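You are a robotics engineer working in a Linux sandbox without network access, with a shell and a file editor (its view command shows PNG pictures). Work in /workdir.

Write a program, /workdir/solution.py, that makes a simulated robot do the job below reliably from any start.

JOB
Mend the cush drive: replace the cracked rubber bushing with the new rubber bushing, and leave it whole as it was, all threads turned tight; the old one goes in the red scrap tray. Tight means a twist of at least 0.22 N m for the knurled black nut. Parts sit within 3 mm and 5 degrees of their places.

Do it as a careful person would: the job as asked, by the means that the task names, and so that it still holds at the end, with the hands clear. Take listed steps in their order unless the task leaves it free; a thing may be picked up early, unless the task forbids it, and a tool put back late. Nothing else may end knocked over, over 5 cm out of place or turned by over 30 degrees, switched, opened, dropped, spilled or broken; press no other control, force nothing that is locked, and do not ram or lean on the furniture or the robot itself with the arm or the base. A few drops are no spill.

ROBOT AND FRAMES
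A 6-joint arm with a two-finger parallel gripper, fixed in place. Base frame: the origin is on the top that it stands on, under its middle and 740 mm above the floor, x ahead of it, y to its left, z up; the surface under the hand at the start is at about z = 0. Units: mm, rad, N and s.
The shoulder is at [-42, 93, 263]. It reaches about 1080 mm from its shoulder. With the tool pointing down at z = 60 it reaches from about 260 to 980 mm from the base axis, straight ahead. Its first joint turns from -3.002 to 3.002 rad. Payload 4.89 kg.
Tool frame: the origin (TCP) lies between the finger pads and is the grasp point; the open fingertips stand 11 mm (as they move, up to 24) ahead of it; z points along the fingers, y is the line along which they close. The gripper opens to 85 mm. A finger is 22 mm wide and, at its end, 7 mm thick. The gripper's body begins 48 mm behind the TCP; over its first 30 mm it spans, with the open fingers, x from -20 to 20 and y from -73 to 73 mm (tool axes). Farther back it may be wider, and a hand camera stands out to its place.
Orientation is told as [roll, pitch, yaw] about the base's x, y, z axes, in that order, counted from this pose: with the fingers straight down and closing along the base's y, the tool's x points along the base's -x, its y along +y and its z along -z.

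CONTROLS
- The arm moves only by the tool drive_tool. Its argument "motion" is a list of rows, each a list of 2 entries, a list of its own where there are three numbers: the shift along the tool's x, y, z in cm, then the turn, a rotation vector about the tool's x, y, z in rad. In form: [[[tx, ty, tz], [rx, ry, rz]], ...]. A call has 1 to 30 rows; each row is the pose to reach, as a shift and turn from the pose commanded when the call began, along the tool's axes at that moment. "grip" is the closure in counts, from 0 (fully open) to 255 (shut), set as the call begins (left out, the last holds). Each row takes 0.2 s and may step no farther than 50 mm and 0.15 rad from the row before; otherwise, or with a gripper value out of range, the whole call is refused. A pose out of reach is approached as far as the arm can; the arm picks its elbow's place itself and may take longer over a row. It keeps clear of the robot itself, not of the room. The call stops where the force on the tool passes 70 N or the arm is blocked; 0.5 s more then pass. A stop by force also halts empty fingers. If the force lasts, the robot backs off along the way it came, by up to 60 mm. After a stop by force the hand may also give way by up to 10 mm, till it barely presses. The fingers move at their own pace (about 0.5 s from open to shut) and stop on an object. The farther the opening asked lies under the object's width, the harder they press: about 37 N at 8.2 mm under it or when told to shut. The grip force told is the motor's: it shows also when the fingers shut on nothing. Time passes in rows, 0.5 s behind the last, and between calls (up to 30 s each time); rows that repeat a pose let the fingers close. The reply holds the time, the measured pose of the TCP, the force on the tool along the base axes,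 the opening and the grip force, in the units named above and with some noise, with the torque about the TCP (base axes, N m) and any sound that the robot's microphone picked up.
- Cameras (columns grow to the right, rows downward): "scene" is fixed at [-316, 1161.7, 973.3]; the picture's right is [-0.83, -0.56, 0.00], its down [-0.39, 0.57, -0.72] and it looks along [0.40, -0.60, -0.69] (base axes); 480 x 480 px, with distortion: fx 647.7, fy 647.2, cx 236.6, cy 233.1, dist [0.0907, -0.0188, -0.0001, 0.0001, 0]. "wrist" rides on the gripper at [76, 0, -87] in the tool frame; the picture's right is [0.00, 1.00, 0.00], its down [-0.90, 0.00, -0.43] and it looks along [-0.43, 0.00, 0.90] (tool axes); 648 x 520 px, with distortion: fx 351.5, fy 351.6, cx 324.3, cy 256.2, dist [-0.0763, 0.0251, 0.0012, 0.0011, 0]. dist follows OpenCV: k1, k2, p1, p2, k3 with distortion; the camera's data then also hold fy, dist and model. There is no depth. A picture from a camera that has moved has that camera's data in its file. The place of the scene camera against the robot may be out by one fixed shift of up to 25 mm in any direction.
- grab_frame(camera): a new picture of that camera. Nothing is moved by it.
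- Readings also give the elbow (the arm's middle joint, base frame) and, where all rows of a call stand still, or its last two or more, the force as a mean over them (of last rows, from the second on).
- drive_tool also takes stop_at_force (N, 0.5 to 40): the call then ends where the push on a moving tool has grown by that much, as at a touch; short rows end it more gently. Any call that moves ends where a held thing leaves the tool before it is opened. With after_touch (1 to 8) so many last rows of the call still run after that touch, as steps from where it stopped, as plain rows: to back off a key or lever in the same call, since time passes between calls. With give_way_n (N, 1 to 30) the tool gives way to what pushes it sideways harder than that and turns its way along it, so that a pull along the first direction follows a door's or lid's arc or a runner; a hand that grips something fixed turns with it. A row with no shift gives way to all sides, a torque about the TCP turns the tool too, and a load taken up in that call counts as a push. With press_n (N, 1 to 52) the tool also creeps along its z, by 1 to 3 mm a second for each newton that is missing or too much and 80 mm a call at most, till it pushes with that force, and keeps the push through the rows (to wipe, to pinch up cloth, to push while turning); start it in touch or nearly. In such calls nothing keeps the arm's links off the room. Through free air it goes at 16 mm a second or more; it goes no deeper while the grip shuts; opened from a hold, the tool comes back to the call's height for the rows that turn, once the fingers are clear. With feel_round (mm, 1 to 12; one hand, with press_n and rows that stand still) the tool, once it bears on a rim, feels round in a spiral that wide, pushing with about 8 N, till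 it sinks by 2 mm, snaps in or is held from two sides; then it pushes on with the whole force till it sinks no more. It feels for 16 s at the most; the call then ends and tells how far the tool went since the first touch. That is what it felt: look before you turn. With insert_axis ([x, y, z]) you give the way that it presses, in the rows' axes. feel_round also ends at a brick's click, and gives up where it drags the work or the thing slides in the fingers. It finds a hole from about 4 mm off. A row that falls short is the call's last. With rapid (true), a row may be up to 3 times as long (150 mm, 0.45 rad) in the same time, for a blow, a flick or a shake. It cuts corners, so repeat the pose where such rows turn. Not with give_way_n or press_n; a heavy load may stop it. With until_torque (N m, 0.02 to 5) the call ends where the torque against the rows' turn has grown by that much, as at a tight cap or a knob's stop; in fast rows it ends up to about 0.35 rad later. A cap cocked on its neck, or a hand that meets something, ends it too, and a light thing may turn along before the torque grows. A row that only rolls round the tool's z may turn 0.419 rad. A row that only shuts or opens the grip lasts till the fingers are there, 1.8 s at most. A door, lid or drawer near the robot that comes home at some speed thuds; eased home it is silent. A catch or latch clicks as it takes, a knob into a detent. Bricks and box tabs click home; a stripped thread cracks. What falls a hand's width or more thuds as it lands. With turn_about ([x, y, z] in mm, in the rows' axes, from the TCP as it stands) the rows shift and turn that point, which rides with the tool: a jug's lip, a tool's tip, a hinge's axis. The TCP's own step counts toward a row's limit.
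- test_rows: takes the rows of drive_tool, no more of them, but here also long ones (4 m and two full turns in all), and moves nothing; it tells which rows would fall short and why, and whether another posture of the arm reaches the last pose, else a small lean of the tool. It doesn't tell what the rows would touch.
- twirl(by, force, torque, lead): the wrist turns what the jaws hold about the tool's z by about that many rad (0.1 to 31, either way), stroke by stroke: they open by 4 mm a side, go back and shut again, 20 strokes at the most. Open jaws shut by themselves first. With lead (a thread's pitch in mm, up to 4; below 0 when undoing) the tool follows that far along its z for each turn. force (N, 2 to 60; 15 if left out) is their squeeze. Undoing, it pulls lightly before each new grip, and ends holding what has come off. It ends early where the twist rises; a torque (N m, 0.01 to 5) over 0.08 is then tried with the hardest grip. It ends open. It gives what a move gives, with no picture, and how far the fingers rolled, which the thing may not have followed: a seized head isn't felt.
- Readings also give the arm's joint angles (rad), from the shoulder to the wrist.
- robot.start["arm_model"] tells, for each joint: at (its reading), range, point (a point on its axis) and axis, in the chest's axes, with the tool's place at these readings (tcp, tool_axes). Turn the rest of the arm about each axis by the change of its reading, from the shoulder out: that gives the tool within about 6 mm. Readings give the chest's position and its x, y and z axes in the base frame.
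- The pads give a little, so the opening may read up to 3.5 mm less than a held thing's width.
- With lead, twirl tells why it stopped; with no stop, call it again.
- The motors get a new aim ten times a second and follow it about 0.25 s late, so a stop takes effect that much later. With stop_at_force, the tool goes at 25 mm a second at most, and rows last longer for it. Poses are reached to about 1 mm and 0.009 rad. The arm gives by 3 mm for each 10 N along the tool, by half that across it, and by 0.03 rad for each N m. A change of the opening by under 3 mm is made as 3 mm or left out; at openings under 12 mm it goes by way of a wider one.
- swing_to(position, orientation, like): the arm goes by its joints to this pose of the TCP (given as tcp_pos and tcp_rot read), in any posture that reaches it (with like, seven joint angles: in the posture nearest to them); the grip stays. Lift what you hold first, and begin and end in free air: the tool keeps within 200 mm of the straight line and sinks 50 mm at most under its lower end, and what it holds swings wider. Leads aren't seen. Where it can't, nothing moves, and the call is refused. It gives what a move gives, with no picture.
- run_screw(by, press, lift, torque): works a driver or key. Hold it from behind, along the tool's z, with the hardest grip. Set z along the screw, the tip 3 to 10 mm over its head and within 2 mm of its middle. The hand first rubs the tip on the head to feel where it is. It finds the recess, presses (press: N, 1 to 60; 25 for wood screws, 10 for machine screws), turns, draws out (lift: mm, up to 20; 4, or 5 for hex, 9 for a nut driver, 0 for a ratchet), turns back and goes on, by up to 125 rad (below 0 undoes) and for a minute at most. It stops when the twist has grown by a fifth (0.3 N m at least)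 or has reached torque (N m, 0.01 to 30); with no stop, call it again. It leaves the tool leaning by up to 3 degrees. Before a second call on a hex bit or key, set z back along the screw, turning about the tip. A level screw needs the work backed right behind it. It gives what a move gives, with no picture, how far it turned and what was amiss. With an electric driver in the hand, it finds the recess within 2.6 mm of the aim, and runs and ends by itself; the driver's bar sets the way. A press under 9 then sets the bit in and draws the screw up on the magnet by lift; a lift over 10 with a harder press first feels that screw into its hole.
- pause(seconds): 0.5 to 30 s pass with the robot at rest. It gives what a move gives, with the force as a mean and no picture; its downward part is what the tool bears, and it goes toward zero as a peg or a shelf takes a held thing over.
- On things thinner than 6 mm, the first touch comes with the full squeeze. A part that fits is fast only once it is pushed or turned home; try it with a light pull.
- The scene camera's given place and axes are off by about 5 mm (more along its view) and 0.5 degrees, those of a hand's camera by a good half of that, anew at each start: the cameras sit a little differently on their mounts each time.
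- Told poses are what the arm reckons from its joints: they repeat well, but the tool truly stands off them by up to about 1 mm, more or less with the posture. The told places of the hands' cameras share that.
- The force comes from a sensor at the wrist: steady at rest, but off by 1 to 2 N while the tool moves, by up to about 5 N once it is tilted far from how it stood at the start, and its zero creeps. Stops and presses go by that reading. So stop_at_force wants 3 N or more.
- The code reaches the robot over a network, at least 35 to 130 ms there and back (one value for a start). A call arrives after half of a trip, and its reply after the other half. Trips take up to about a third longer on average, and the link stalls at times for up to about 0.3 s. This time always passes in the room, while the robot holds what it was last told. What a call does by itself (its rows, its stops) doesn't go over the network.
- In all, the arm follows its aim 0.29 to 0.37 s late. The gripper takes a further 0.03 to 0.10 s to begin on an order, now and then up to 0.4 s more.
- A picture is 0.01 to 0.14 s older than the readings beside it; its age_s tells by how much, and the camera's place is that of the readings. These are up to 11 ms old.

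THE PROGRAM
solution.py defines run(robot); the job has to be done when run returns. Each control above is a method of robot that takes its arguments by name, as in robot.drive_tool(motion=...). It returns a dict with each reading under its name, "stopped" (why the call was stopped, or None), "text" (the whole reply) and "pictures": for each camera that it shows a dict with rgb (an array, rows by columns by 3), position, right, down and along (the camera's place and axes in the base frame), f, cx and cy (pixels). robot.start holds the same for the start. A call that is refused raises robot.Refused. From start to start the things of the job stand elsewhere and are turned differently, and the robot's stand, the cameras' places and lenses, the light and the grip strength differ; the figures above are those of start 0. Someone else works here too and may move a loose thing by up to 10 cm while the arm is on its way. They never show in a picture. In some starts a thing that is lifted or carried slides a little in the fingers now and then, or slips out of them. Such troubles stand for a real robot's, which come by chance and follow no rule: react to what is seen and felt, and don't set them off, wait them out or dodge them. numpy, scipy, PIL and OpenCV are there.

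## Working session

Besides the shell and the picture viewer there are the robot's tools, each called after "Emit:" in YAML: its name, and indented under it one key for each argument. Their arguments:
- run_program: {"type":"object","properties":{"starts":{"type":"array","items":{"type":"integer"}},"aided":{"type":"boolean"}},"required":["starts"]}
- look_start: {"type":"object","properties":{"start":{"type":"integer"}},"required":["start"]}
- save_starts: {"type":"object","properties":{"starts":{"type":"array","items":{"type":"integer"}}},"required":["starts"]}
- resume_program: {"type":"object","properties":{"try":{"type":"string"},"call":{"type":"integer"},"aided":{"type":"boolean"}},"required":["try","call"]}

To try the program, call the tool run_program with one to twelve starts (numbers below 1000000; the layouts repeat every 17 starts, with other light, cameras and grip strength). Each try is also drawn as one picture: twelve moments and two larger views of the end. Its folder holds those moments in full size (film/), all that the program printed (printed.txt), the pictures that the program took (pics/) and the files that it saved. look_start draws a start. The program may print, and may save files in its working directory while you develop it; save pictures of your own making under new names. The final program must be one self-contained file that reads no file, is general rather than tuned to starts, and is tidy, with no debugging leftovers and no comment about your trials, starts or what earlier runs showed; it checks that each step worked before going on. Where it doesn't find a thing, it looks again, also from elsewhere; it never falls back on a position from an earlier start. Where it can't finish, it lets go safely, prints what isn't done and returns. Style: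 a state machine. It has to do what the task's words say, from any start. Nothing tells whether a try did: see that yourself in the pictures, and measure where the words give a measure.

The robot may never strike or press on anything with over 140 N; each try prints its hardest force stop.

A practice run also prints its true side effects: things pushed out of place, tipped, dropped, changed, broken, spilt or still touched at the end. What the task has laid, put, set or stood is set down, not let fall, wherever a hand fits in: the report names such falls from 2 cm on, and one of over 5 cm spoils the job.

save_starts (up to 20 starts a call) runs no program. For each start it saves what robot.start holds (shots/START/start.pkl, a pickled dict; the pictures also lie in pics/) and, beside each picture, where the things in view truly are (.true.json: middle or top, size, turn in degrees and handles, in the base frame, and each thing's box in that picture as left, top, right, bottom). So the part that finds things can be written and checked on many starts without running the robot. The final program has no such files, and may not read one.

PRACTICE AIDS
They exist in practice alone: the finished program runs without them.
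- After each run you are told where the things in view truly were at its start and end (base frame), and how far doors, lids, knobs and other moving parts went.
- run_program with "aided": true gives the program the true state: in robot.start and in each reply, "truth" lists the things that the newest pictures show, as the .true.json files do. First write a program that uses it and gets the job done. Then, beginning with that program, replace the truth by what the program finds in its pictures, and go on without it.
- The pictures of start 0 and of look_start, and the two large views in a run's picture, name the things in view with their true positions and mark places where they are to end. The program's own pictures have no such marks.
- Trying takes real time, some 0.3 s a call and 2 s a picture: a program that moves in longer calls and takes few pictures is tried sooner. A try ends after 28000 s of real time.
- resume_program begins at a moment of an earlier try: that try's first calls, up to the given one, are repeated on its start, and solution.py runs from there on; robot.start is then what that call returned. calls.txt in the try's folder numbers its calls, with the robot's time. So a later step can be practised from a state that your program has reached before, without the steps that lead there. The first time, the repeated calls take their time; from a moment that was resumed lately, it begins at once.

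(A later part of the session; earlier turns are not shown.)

```bash
cd /workdir; for d in runs/034_*; do echo $d; awk '/RIG/,0' $d/trace.txt | grep -A1 "PIC" | grep -B1 "dbg leaning" | grep -v "^--$" | paste - - | cut -c1-150 | head -4; grep "^-- spro" $d/trace.txt | tail -1; done
```

```text
runs/034_start17
  134 PIC ([162.0, 677.0, 54.0], -90.0, 59)	dbg leaning 0.064 [162.7 694.3  63.2] 59.8 89 centre [162.5 676.1  52.6]
  163 PIC ([162.0, 677.0, 54.0], -90.0, 59)	dbg leaning 0.063 [162.6 694.4  62.4] 59.7 90 centre [162.5 676.3  51.8]
  192 PIC ([162.0, 677.0, 54.0], -90.0, 59)	dbg leaning 0.064 [162.5 694.4  62.3] 59.8 90 centre [162.3 676.3  51.8]
  221 PIC ([162.0, 677.0, 54.0], -90.0, 59)	dbg leaning 0.064 [162.7 694.4  62.3] 59.7 90 centre [162.6 676.3  51.7]
-- sprocket carrier LOST LYING [162.5 694.4] foot 57.0 yaw 0 goal BENCH tries 12 (after call 273)
runs/034_start18
  133 PIC ([458.0, -313.0, 48.0], -91.0, 52)	dbg leaning 0.03 [ 441.9 -312.8   58.9] 52.0 -180 centre [ 458.4 -312.7   45.9]
  137 PIC ([458.0, -313.0, 48.0], -91.0, 52)	dbg leaning 0.025 [ 441.9 -312.8   59.2] 52.1 -180 centre [ 458.5 -312.8   46.2]
  139 PIC ([458.0, -313.0, 48.0], -91.0, 52)	dbg leaning 0.023 [ 441.9 -312.8   59.1] 52.0 180 centre [ 458.4 -312.8   46.2]
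  173 PIC ([399.0, -487.0, 21.0], -106.0, 0)	dbg leaning 0.0 [ 399.5 -486.7   39.4] 0.3 -171 centre [ 399.6 -486.7   18.4]
-- sprocket carrier BENCH UPRIGHT [ 399.2 -486.8] foot 0.0 yaw 164 goal BENCH tries 3 (after call 175)
runs/034_start19
  134 PIC ([360.0, -539.0, 42.0], -146.0, 46)	dbg leaning 0.026 [ 351.7 -550.5   57.6] 46.6 -130 centre [ 361.6 -538.8   43.2]
  139 PIC ([360.0, -539.0, 42.0], -146.0, 46)	dbg leaning 0.021 [ 351.7 -550.5   57.2] 46.5 -130 centre [ 361.5 -538.8   42.7]
  141 PIC ([360.0, -539.0, 42.0], -146.0, 46)	dbg leaning 0.02 [ 351.7 -550.5   57.1] 46.5 -130 centre [ 361.5 -538.8   42.7]
  175 PIC ([204.0, -592.0, 21.0], -158.0, 0)	dbg leaning 0.0 [ 204.5 -592.8   39.8] 0.6 2 centre [ 204.2 -592.8   18.8]
-- sprocket carrier BENCH UPRIGHT [ 204.5 -592.7] foot 0.0 yaw -158 goal BENCH tries 3 (after call 178)
runs/034_start21
  135 PIC ([707.0, -450.0, 21.0], -61.0, 0)	dbg leaning 0.0 [ 707.2 -450.1   40. ] 1.1 -109 centre [ 707.3 -449.8   19. ]
-- sprocket carrier BENCH UPRIGHT [ 707.5 -450.1] foot 0.0 yaw 28 goal BENCH tries 2 (after call 138)
runs/034_start22
  132 PIC ([600.0, -168.0, 111.0], 1.0, 52)	dbg leaning 0.336 [ 627.6 -137.6   61.2] 45.3 55 centre [ 619.  -149.8   46.4]
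  139 PIC ([600.0, -168.0, 111.0], 1.0, 52)	dbg leaning 0.324 [ 546.  -138.2  108. ] 77.1 178 centre [ 566.5 -139.   103.3]
  146 PIC ([600.0, -168.0, 111.0], 1.0, 52)	dbg leaning 0.296 [ 632.7 -215.9   66.7] 80.4 -89 centre [ 632.3 -195.2   63.2]
  153 PIC ([600.0, -168.0, 111.0], 1.0, 52)	dbg leaning 0.049 [ 600.6 -183.2  124.7] 52.9 -89 centre [ 600.3 -166.4  112. ]
-- sprocket carrier BENCH UPRIGHT [ 568.8 -341.7] foot 0.0 yaw -194 goal BENCH tries 3 (after call 196)
runs/034_start23
  137 PIC ([576.0, -470.0, 21.0], 131.0, 0)	dbg leaning 0.0 [ 576.6 -470.2   39.5] 0.6 137 centre [ 576.8 -470.3   18.5]
-- sprocket carrier BENCH UPRIGHT [ 576.4 -469.9] foot 0.0 yaw 40 goal BENCH tries 2 (after call 140)
runs/034_start26
  153 PIC ([517.0, -332.0, 112.0], -45.0, 54)	dbg leaning 0.075 [ 504.3 -343.4  123.6] 55.8 -135 centre [ 516.5 -331.1  111.8]
  158 PIC ([517.0, -332.0, 112.0], -45.0, 54)	dbg leaning 0.059 [ 504.3 -343.5  123.5] 55.8 -135 centre [ 516.5 -331.1  111.7]
  160 PIC ([517.0, -332.0, 112.0], -45.0, 54)	dbg leaning 0.05 [ 504.4 -343.5  123.4] 55.6 -135 centre [ 516.5 -331.1  111.6]
  192 PIC ([425.0, -419.0, 21.0], -23.0, 0)	dbg leaning 0.0 [ 424.5 -419.    40.1] 0.7 87 centre [ 424.5 -419.3   19.1]
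-- sprocket carrier BENCH UPRIGHT [ 424.6 -419.3] foot 0.0 yaw 67 goal BENCH tries 4 (after call 195)
runs/034_start27
runs/034_start28
  134 PIC ([482.0, 181.0, 26.0], 107.0, 6)	dbg leaning 0.119 [482.3 183.1  53.4] 6.9 114 centre [483.3 180.8  32.5]
  139 PIC ([482.0, 181.0, 26.0], 107.0, 6)	dbg leaning 0.095 [482.8 181.6  48.3] 3.2 22 centre [481.7 181.2  27.3]
  141 PIC ([482.0, 181.0, 26.0], 107.0, 6)	dbg leaning 0.087 [483.2 180.4  46.7] 3.3 -31 centre [482.2 181.   25.8]
  175 PIC ([619.0, 296.0, 21.0], 120.0, 0)	dbg leaning 0.1 [617.  294.3  45.2] 10.6 -134 centre [619.7 297.   24.5]
-- sprocket carrier LOST LYING [864.9  87.6] foot 57.0 yaw -60 goal BENCH tries 12 (after call 321)
runs/034_start29
  136 PIC ([637.0, -479.0, 21.0], -35.0, 180)	dbg leaning 0.276 [ 632.5 -470.1   23.4] 21.6 113 centre [ 635.5 -477.2    3.9]
  143 PIC ([637.0, -479.0, 21.0], -35.0, 180)	dbg leaning 0.311 [ 274.7 -422.7   56.7] 79.0 -132 centre [ 288.6 -407.5   52.7]
  165 PIC ([637.0, -479.0, 21.0], -35.0, 180)	dbg leaning 0.331 [ 342.  -410.    46.2] 53.3 -57 centre [ 332.9 -395.9   33.6]
  182 PIC ([637.0, -479.0, 21.0], -35.0, 180)	dbg leaning 0.297 [ 307.7 -415.9   42.1] 79.2 13 centre [ 287.6 -420.4   38.2]
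-- sprocket carrier LOST UPRIGHT [ 490.5 -356.6] foot 57.0 yaw 45 goal BENCH tries 9 (after call 212)
```

```bash
cd /workdir && ls && wc -l src/*.py && cat mk.py && cat dev.py
```

```text
an.py
dev.py
exp.py
explib.py
mk.py
mont.py
pics
queue.txt
runs
shots
slips.py
solution.py
src
src_v1
start0
tr.sh
tv.py
view
vis0.py
  152 src/a_head.py
  374 src/b_vision.py
   54 src/c_bench.py
  185 src/d_arm.py
  712 src/e_job.py
    4 src/z_tail.py
 1481 total
"""mk.py [final] | [stop=STATE] [resume=runs/xxx:call] [patch=file]"""
import sys, glob
src=''.join(open(f).read() for f in sorted(glob.glob('/workdir/src/*.py')))
a=dict(x.split('=') if '=' in x else (x,1) for x in sys.argv[1:])
if 'final' not in a:
    cfg=''
    if 'stop' in a: cfg+=f"_STOP_AT = {a['stop']!r}\n"
    if 'drop' in a:
        n,seed,*p=a['drop'].split(','); cfg+=f"_DROP = {dict(n=int(n),seed=int(seed),p=dict(zip(['nut','collar','sprocket carrier','cracked bushing','new bushing'],map(float,p))))!r}\n"
    if 'resume' in a:
        r,c=a['resume'].split(':'); f=glob.glob(f'/workdir/runs/{r}*/**/state_{c}.txt',recursive=True)[0]
        cfg+=f"_RESUME = ({c}, {open(f).read()!r})\n"
    src+=open('/workdir/dev.py').read().replace('#CONFIG\n',cfg)
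    if 'patch' in a: src+='\n'+open(a['patch']).read()
compile(src,'s','exec'); open('/workdir/solution.py','w').write(src); print(len(src.split('\n')),'lines')


# ======== development wrapper ========
import json as _json, pickle as _pickle, base64 as _b64, zlib as _zlib, time as _time, traceback as _tb
np.set_printoptions(precision=1, suppress=True, linewidth=200)
_STOP_AT = None
_RESUME = None
_DROP = None
#CONFIG
_TRACE = open('trace.txt', 'w')
_print = print


def _trace(*a):
    _print(*a, file=_TRACE, flush=True)


def print(*a):
    _trace(*a)
    if str(a[0]).split(' ')[0] != 'dbg': _print(*a)


_NAMES = {'nut': 'knurled black nut', 'collar': 'axle collar', 'sprocket carrier': 'gold sprocket carrier',
          'cracked bushing': 'cracked rubber bushing', 'new bushing': 'new rubber bushing'}


class _Spy:
    def __init__(s, robot):
        s.r = robot; s.start = robot.start; s.Refused = robot.Refused; s.n = _RESUME[0] if _RESUME else 0
        s.job = None; s.state = ''; s.last = robot.start; s.log = open('log.jsonl', 'w'); s.moves = open('moves.jsonl', 'w')
        s.rng = np.random.default_rng(int(np.asarray(robot.start['pictures']['wrist']['rgb'])[::40, ::40].sum()) + (_DROP or {}).get('seed', 0)) if robot.start.get('pictures') and 'wrist' in robot.start['pictures'] else np.random.default_rng(1)
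        s.drop_in = None; s.drops = 0

    def raw(s, **kw):
        s.n += 1
        return s.r.drive_tool(**kw)

    def inject(s, kw):
        """Test rig for the recovery: lets the part fall somewhere on its way."""
        j = s.job
        if s.drop_in is None or not j.arm.holding or set(kw) != {'motion'}: return None
        P = np.array([[0, 0, 0]] + [m[0] for m in kw['motion']]) * 10
        D = np.cumsum(np.linalg.norm(np.diff(P, axis=0), axis=1))
        if D[-1] < s.drop_in:
            s.drop_in -= D[-1]; return None
        k = int(np.searchsorted(D, s.drop_in)); f = (D[k] - s.drop_in) / max(np.linalg.norm(P[k + 1] - P[k]), 1e-6)
        last = [((P[k + 1] * (1 - f) + P[k] * f) / 10).tolist(), kw['motion'][k][1]]
        r = s.raw(motion=kw['motion'][:k] + [last, last])
        near = distance(r['tcp_pos'][:2], j.axle) < 110
        tilt = s.rng.uniform(0, 0.9) * (j.part is not j.carrier) * (r['tcp_pos'][2] > (170 if near else 70)) * (s.rng.random() < _DROP.get('tilt', .7))
        rows = [[[0, 0, 0], [0, float(a), 0]] for a in np.linspace(0, tilt, 8)[1:]]
        if tilt: s.raw(motion=rows)
        s.raw(motion=[[[0, 0, 0], [0, 0, 0]]] * 3, grip=closure(r['width'] + 8))
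        if tilt: s.raw(motion=[[m[0], [0, -m[1][1], 0]] for m in rows])
        r = dict(s.raw(motion=[[[0, 0, 0], [0, 0, 0]]], grip=255)); r['stopped'] = 'rig'
        s.drop_in = None; s.drops += 1
        print(f"RIG dropped {j.part.name} at r{distance(r['tcp_pos'][:2], j.axle):.0f} foot{r['tcp_pos'][2] - j.hang:.0f} tilt{tilt:.2f}")
        return r

    def __getattr__(s, name):
        def call(**kw):
            r = s.inject(kw) if name == 'drive_tool' and _DROP else None
            if r is None:
                s.n += 1
                r = getattr(s.r, name)(**kw)
            j = s.job
            if name == 'grab_frame':
                T = r.get('truth', [])
                s.log.write(_json.dumps(dict(n=s.n, state=s.state, part=j.part.name, goal=j.goal.name, cam=kw['camera'],
                    tcp=list(s.last['tcp_pos']), rot=list(s.last['tcp_rot']), width=s.last['width'], err=list(j.arm.camera_error),
                    off=list(j.arm.camera_offset), hang=j.hang, axle=None if j.axle is None else list(j.axle), yaw=j.drive_yaw,
                    pocket=None if j.pocket is None else list(j.pocket), moves=len(j.moves), truth=T), default=float) + '\n')
                s.log.flush()
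                me = [t for t in T if t['name'] == _NAMES[j.part.name]]
                _trace(f'  {s.n} PIC', *[(t['centre'], t['yaw'], t['tilt']) for t in me])
            else:
                s.last = r
                s.moves.write(_json.dumps(dict(n=s.n, state=s.state, part=j.part.name, tcp=r['tcp_pos'], rot=r['tcp_rot'], w=r['width'], held=j.arm.holding,
                    truth={t['name']: [t['centre'], t['yaw'], t['tilt']] for t in r.get('truth', []) if 'centre' in t}), default=float) + '\n'); s.moves.flush()
                extra = [l[:230] for l in r['text'].split('\n') if not l.startswith(('chest', 'elbow', 'joint', 'clock', 'tcp_', 'contact_f', 'mean f', 'torque', 'width', 'finger_f', 'stopped in row', 'stops so far'))]
                st = r['stopped']
                st = '' if not st else 'TOUCH' if 'changed by as much' in st else 'TORQUE' if 'torque grew' in st else st
                o = {k: v for k, v in kw.items() if k != 'motion'}
                _trace(f"  {s.n} t{r['clock']} {len(kw.get('motion', []))}r {o or ''} p{r['tcp_pos']} r{r['tcp_rot']} q{r['joint angles'][-1]:.1f} F{r.get('mean force', r['contact_force'])} T{r['torque'][2]} w{r['width']} {st} {extra or ''}".replace(', ', ','))
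            return r
        return call


def run(robot):
    spy = _Spy(robot)
    if _RESUME:
        job = Job.__new__(Job); job.__dict__, armdict = _load(_RESUME[1]); state = State.NEXT_MOVE
        job.robot = spy; job.arm = Arm.__new__(Arm); job.arm.__dict__ = armdict; job.arm.robot = spy
        if 'tcp_pos' in robot.start: job.arm.reply = robot.start
        spy.last = job.arm.reply; spy.job = job
        job.take_stock(job.look_round()); job.views_before = job.views
    else:
        job = Job(spy); state = State.FIND_DRIVE
    spy.job = job
    for st in State:
        name = st.name.lower()
        if hasattr(job, name):
            def wrapped(f=getattr(job, name), st=st):
                p = job.part
                if st is State.NEXT_MOVE:
                    if not job.arm.holding: open(f'state_{spy.n}.txt', 'w').write(_dump(job))
                    _trace(f'-- {p.name} {p.place.name} {p.stance.name} {p.xy} foot {p.foot:.1f} yaw {np.degrees(p.yaw):.0f} goal {job.goal.name} tries {p.tries} (after call {spy.n})')
                else:
                    spy.state = st.name
                    _trace(f'== {st.name} {p.name} (after call {spy.n})')
                    if _STOP_AT and st.name == _STOP_AT: return State.DONE
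                    spy.drop_in = None
                    if _DROP and st.name in ('PARK', 'SCRAP', 'FIT') and spy.drops < _DROP['n'] and p.tries < 10 and spy.rng.random() < _DROP['p'].get(p.name, 0):
                        spy.drop_in = spy.rng.uniform(5, 230) + (100 if st.name == 'FIT' and p is not job.new else 0)
                t0 = _time.process_time()
                out = f()
                if _time.process_time() - t0 > 6: _trace('dbg cpu', round(_time.process_time() - t0, 1))
                if st is State.SURVEY:
                    _trace('axle', job.axle.round(2).tolist(), 'yaw', round(np.degrees(job.drive_yaw), 2), 'cam', job.arm.camera_error[:3], job.arm.camera_error[3:] * 1000, 'tray', None if job.tray is None else job.tray.mean(0), 'new', job.new.xy)
                return out
            setattr(job, name, wrapped)
    try:
        job.run(state)
    except Exception:
        print(_tb.format_exc())


def _dump(job):
    def enc(v):
        if isinstance(v, Part): return ('P', job.parts.index(v))
        if isinstance(v, Place): return ('L', v.name)
        if isinstance(v, (list, tuple)): return ('l' if isinstance(v, list) else 't', [enc(x) for x in v])
        if isinstance(v, (View, Bench)): return ('v', None)
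        return ('v', v)
    parts = [{k: (x.name if isinstance(x, Enum) else [NUT, COLLAR, CARRIER, BUSHING].index(x) if isinstance(x, Shape) else x) for k, x in p.__dict__.items()} for p in job.parts]
    d = {k: enc(v) for k, v in job.__dict__.items() if k not in ('robot', 'arm') and not callable(v)}
    arm = {k: v for k, v in job.arm.__dict__.items() if k != 'robot'}
    arm['reply'] = {k: v for k, v in arm['reply'].items() if k not in ('pictures', 'truth')}
    return _b64.b64encode(_zlib.compress(_pickle.dumps((parts, d, arm)))).decode()


def _load(text):
    parts, d, arm = _pickle.loads(_zlib.decompress(_b64.b64decode(text)))
    P = [Part(**{**p, 'shape': [NUT, COLLAR, CARRIER, BUSHING][p['shape']], 'place': Place[p['place']], 'stance': Stance[p['stance']]}) for p in parts]
    def dec(e):
        k, v = e
        if k == 'P': return P[v]
        if k == 'L': return Place[v]
        if k in 'lt': return (list if k == 'l' else tuple)(dec(x) for x in v)
        return v
    return {k: dec(v) for k, v in d.items()}, arm
```

```bash
cd /workdir && cat src/a_head.py src/d_arm.py
```

```text
"""Mends the cush drive: swaps its cracked rubber bushing for the new one and builds it up again.

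The program is a state machine (class Job). It finds the drive, trues the hand camera on the carrier's bolts,
and then works through a list of moves, each of which takes one part from where it is to where it has to go.
After every move, and after every mishap, it looks all round the drive to see where that part really is.
Lengths are in mm and angles in rad, in the robot's base frame; the bench top is z = 0.
"""
from contextlib import suppress
from dataclasses import dataclass, replace
from enum import Enum, auto
from functools import cached_property, lru_cache
from itertools import chain

import cv2
import numpy as np
from scipy import ndimage
from scipy.optimize import least_squares
from scipy.spatial.transform import Rotation

TURN = 2 * np.pi
QUARTER = np.pi / 2
EVERY_WAY = np.linspace(0, TURN, 24, endpoint=False)
LIGHT, WARMTH = range(2)

# The drive
AXLE_TOP = 136.0
POCKET_RIM = 65.0
DRIVE_RADIUS = 82.0
PLATE_RADIUS = 125.0     # takes in the corners of its base plate
BOLT_CIRCLE = 42.43      # radius on which the carrier's bolts, its pins and the bushings lie
BOLT_HEIGHT = 39.4       # middle of a bolt's head over the carrier's foot
DISC_HEIGHT = 37.0       # the sprocket's face over the carrier's foot
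PITCH = 1.5
TIGHT = 0.22             # N m, asked for
TIGHTEN_TO = 0.38        # N m, aimed at

# The hand
FINGERTIPS = 24.0        # how far they stand ahead of the TCP
GIVE = 0.3               # mm that the arm yields along the tool for each N
STROKE = 5.6             # roll of one stroke on the nut
OVER_THE_DRIVE = AXLE_TOP + 24 + FINGERTIPS
LOOKOUT_HEIGHT = 340.0
LOOKOUTS = ((215, -2.6), (215, -0.5), (215, 1.6),      # the TCP's height over the drive, and the wrist's angle
            (LOOKOUT_HEIGHT, 2.6), (LOOKOUT_HEIGHT, 0.5), (LOOKOUT_HEIGHT, -1.6))


@dataclass(frozen=True)
class Edge:
    """A circle on a part, at which the picture's light or warmth rises (+1) or falls (-1) outwards."""
    radius: float
    height: float
    channel: int
    sign: int


@dataclass(frozen=True)
class Shape:
    """A round part. Heights count from its foot."""
    radius: float        # outermost
    height: float
    width: float         # where the fingers take it
    grip: float          # height of the TCP in the grasp
    seat: float          # z of its foot in the drive
    entry: float         # z of its foot where it first meets the drive
    home: float          # a foot under this z has passed all that it could catch on
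    way: tuple           # how high its foot is carried, by its distance from the axle
    face: tuple          # radii between which its top face is of one colour
    edges: tuple
    on_axle: tuple = None    # the edges that show there, if they are others than on the bench
    pale: bool = False
    boss: tuple = None       # radius and height of a narrower piece at its foot

    @property
    def opening(self):
        return self.width + 12


OFF_THE_AXLE = ((50, AXLE_TOP + 9), (65, 112), (100, 112), (130, 50))
NUT = Shape(radius=17, height=14, width=33.5, grip=24.5, seat=117, entry=AXLE_TOP, home=133, way=OFF_THE_AXLE,
            face=(9, 16), edges=(Edge(7.9, 14, WARMTH, -1), Edge(16.75, 14, WARMTH, 1)),
            on_axle=(Edge(16.75, 14, WARMTH, 1),), boss=(12.5, 4))
INVERTED_NUT = replace(NUT, edges=(Edge(7.9, 14, WARMTH, -1), Edge(16.75, 10, WARMTH, 1)))
COLLAR = Shape(radius=13, height=18, width=26, grip=26, seat=99, entry=AXLE_TOP, home=112, way=OFF_THE_AXLE,
               face=(8.5, 12.5), edges=(Edge(8, 18, WARMTH, -1), Edge(13, 18, WARMTH, 1)),
               on_axle=(Edge(13, 18, LIGHT, -1), Edge(13, 18, WARMTH, 1)), pale=True)
CARRIER = Shape(radius=69, height=42, width=44, grip=56.5, seat=57, entry=114, home=65,
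                way=((82, 123), (94, 86), (122, 78), (140, 50)),
                face=(24, 59), edges=(Edge(11.24, 42.5, LIGHT, -1), Edge(16.45, 42.5, LIGHT, 1)))
BUSHING = Shape(radius=14, height=32, width=27.5, grip=33, seat=45, entry=POCKET_RIM, home=59,
                way=((100, 87), (130, 50)), face=(9.5, 13.5), edges=(Edge(9, 32, LIGHT, -1),))


class Stance(Enum):
    UPRIGHT = auto()
    LYING = auto()
    INVERTED = auto()


@dataclass(frozen=True)
class Sighting:
    """A loose part as a picture shows it. The yaw of a lying part points from its top to its foot."""
    xy: np.ndarray
    stance: Stance = Stance.UPRIGHT
    yaw: float = 0.0


class Trouble(Exception):
    """A step did not work out."""


def ramp(value, low, high):
    return np.clip((value - low) / (high - low), 0, 1)


def wrap(angle, period=TURN):
    return (angle + period / 2) % period - period / 2


def heading(angle):
    return np.stack([np.cos(angle), np.sin(angle)], -1)


def direction(vector):
    return np.arctan2(vector[1], vector[0])


def distance(a, b):
    return np.linalg.norm(np.asarray(a) - b, axis=-1)


def at_height(xy, z):
    xy = np.asarray(xy, float)
    return np.concatenate([xy, np.broadcast_to(z, xy.shape[:-1])[..., None]], -1)


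def spaced(line, step):
    """Points at even steps along a line through the given ones, without the first."""
    run = np.r_[0, np.cumsum(distance(line[1:], line[:-1]))]
    stops = np.linspace(0, run[-1], int(run[-1] / step) + 2)[1:]
    return np.stack([np.interp(stops, run, coordinate) for coordinate in np.transpose(line)], -1)


def grid(centre, reach, step):
    """Square field of xy places round a centre."""
    line = np.arange(-round(reach / step), round(reach / step) + 1) * step
    return np.stack(np.meshgrid(line, line, indexing='ij'), -1) + np.asarray(centre, float)


def ring_kernel(inner, outer, step):
    radius = distance(grid((0, 0), outer + step, step), 0)
    return (ramp(radius, inner - step / 2, inner + step / 2) * ramp(radius, outer + step / 2, outer - step / 2)
            ).astype(np.float32)


# ---------------------------------------------------------------------------------------------------- moving

def tool_axes(roll, pitch, yaw):
    return Rotation.from_euler('xyz', [roll, pitch, yaw]).as_matrix() @ np.diag([-1.0, 1.0, -1.0])


def closure(width):
    return int(np.clip((85.2 - width) * 3, 0, 255))


class Arm:
    """Drives the tool with its fingers pointing down. Rows count from the commanded pose, so it tracks that."""

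    def __init__(self, robot):
        self.robot = robot
        self.reply = robot.start
        self.aim, self.aim_axes = self.position, self.axes
        self.least_width = None    # while a part is held: the opening that it needs at the least
        model = robot.start['arm_model']
        self.pivot = np.array(model['point'][0][:2])
        self.sideways = (np.array(model['tcp'][:2]) - self.pivot) @ model['axis'][1][:2]
        self.wrist_range = model['range'][-1][1] - 0.15
        camera = View(robot.start['pictures']['wrist'])
        self.camera_offset = (camera.position - self.position) @ camera.axes
        self.camera_error = np.zeros(6)

    @property
    def position(self):
        return np.array(self.reply['tcp_pos'], float)

    @property
    def axes(self):
        return tool_axes(*self.reply['tcp_rot'])

    @property
    def yaw(self):
        return self.reply['tcp_rot'][2]

    @property
    def lean(self):
        return self.reply['tcp_rot'][1]

    @property
    def bank(self):
        return self.reply['tcp_rot'][0]

    @property
    def wrist(self):
        return self.reply['joint angles'][-1]

    @property
    def force(self):
        return np.array(self.reply.get('mean force', self.reply['contact_force']), float)

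    @property
    def width(self):
        return self.reply['width']

    @property
    def holding(self):
        return self.least_width is not None

    def reaches(self, xy):
        return abs(distance(xy, self.pivot) - 575) < 310

    def reaches_easily(self, xy):
        return abs(distance(xy, self.pivot) - 560) < 250

    def within_reach(self, xy):
        """The nearest place that the arm reaches easily."""
        away = distance(xy, self.pivot)
        return self.pivot + (xy - self.pivot) * np.clip(away, 310, 810) / away

    def bearing(self, xy):
        """The first joint's angle with the tool over xy."""
        x, y = xy[:2] - self.pivot
        return np.arctan2(y, x) - np.arcsin(self.sideways / np.hypot(x, y))

    def wrist_for(self, xy, yaw):
        """The wrist's angle that gives the tool this yaw over xy."""
        return wrap(self.wrist + self.bearing(xy) - self.bearing(self.position) - (yaw - self.yaw))

    def yaw_for(self, xy, wrist):
        return self.wrist_for(xy, 0.0) - wrist

    def look(self):
        picture = self.robot.grab_frame(camera='wrist')['pictures']['wrist']
        view = View(picture, self.position + View(picture).axes @ self.camera_offset)
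        view.last_row = view.project(self.position + self.axes @ [13, 0, FINGERTIPS])[1]
        return view.remount(self.camera_error)

    def drive(self, rows, **options):
        """Runs rows of (shift, turn) in the tool's axes. Tells whether the stop that was asked for ended them."""
        motion = [[[float(mm) / 10 for mm in shift], [float(angle) for angle in turn]] for shift, turn in rows]
        self.reply = self.robot.drive_tool(motion=motion, **options)
        stop, short = self.reply['stopped'], 'out of reach' in self.reply['text']
        way = self.aim_axes @ rows[-1][0]
        if stop and 'stop_at_force' in options and 'asked' in stop and not np.any(rows[-1][1]):
            self.aim = self.aim + way * ((self.position - self.aim) @ way) / (way @ way)
        elif stop or short or 'feel_round' in options:
            self.aim, self.aim_axes = self.position, self.axes
        else:
            self.aim = self.aim + way
            self.aim_axes = self.aim_axes @ Rotation.from_rotvec(rows[-1][1]).as_matrix()
        if 'press_n' in options:
            self.aim[2] = self.position[2] - GIVE * self.force[2]
        if self.holding and self.width < self.least_width - 2.5:
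            self.least_width = None
            raise Trouble('the part slipped out of the fingers')
        if short or stop and 'asked' not in stop and 'press_n' not in options:
            raise Trouble(stop or 'a pose was out of reach')
        return bool(stop)

    def move(self, *points, turn=0.0, lean=0.0, bank=0.0, **options):
        """Goes from point to point, evenly turning the tool's yaw, leaning it (camera up if positive) and banking it."""
        attitude = np.array([bank, lean, self.yaw + turn])
        swing = distance(attitude, self.reply['tcp_rot'])
        path = [self.aim]
        for point in points:
            count = int(np.ceil(max(distance(point, path[-1]) / 48, swing / 0.13 / len(points), 1)))
            path += list(np.linspace(path[-1], point, count + 1)[1:])
        attitudes = np.linspace(self.reply['tcp_rot'], attitude, len(path))
        rows = [((point - self.aim) @ self.aim_axes,
                 Rotation.from_matrix(self.aim_axes.T @ tool_axes(*attitude)).as_rotvec())
                for point, attitude in zip(path[1:], attitudes[1:])]
        self.drive(rows + rows[-1:], **options)
        lag = Rotation.from_matrix(self.axes @ self.aim_axes.T).as_rotvec()
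        self.aim = self.aim + 0.2 * (self.position - self.aim)
        self.aim_axes = Rotation.from_rotvec(0.3 * lag).as_matrix() @ self.aim_axes

    def roll(self, angle, rise=0.0, step=0.41, hold=0, **options):
        """Turns the wrist (clockwise from above if positive) while rising along the tool's own axis."""
        count = int(np.ceil(max(abs(angle) / step, abs(rise) / 48, 1)))
        parts = np.linspace(0, 1, count + 1)[0 if 'grip' in options else 1:]
        rows = [([0, 0, -rise * part], [0, 0, angle * part]) for part in parts]
        return self.drive(rows + rows[-1:] * hold, **options)

    def turn_to(self, xy, yaw):
        """Sets the wrist as it has to be for this yaw over xy, or as near to that as its range allows."""
        angle = np.clip(self.wrist_for(xy, yaw), -self.wrist_range, self.wrist_range) - self.wrist
        if abs(angle) > 0.01:
            self.roll(angle, hold=1)

    def follow(self, line):
        """Goes slowly along a line with the wrist at rest."""
        points = spaced(line, 14)
        for leg in np.array_split(points, len(points) // 28 + 1):
            self.move(*leg, turn=wrap(self.bearing(leg[-1]) - self.bearing(self.position)))

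    def rise_to(self, z):
        if self.position[2] < z - 2:
            self.roll(0, z - self.aim[2], hold=1)

    def go(self, xy, z, yaw):
        """Takes the empty hand to a pose: up to where it clears the drive, unless it is nearly there, across and down."""
        near = distance(self.position[:2], xy) < 15 and abs(wrap(yaw - self.yaw)) < 0.3
        top = z if near else max(z, OVER_THE_DRIVE)
        self.rise_to(top)
        wrist = np.clip(self.wrist_for(xy, yaw), -self.wrist_range, self.wrist_range)
        if abs(wrist - self.wrist) > 0.6:
            self.turn_to(xy, yaw)
        turn = self.wrist - wrist + wrap(self.bearing(xy) - self.bearing(self.position))
        points = [at_height(xy, top)] + [at_height(xy, top), at_height(xy, z)] * bool(top > z + 1)
        if distance(self.aim, points[-1]) > 2 or abs(turn) > 0.02:
            self.move(*points, turn=turn)

    def feel(self, length, force, gently=0.0, way=(0, 0, -1.0)):
        """Goes down or another way (back, by a negative length) till a touch, and slowly over the last stretch."""
        slow = min(gently, abs(length))
        stops = np.sign(length) * np.r_[np.linspace(0, abs(length) - slow, int((abs(length) - slow) / 48) + 2)[1:],
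                                        np.linspace(abs(length) - slow, abs(length), int(slow / 2) + 1)[1:]]
        return self.drive([(way @ self.aim_axes * stop, np.zeros(3)) for stop in stops], stop_at_force=force)

    def open_to(self, width, roll=0.0, rise=0.0):
        self.least_width = None
        self.roll(roll, rise, grip=closure(width))

    def shut_on(self, width, give_or_take=3.5, lightly=False):
        """Shuts the fingers and tells whether a thing of this width is between them."""
        self.roll(0, grip=closure(width - 2.5 if lightly else 0))
        if abs(self.width - width) < give_or_take:
            self.least_width = width - give_or_take
        return self.holding
```

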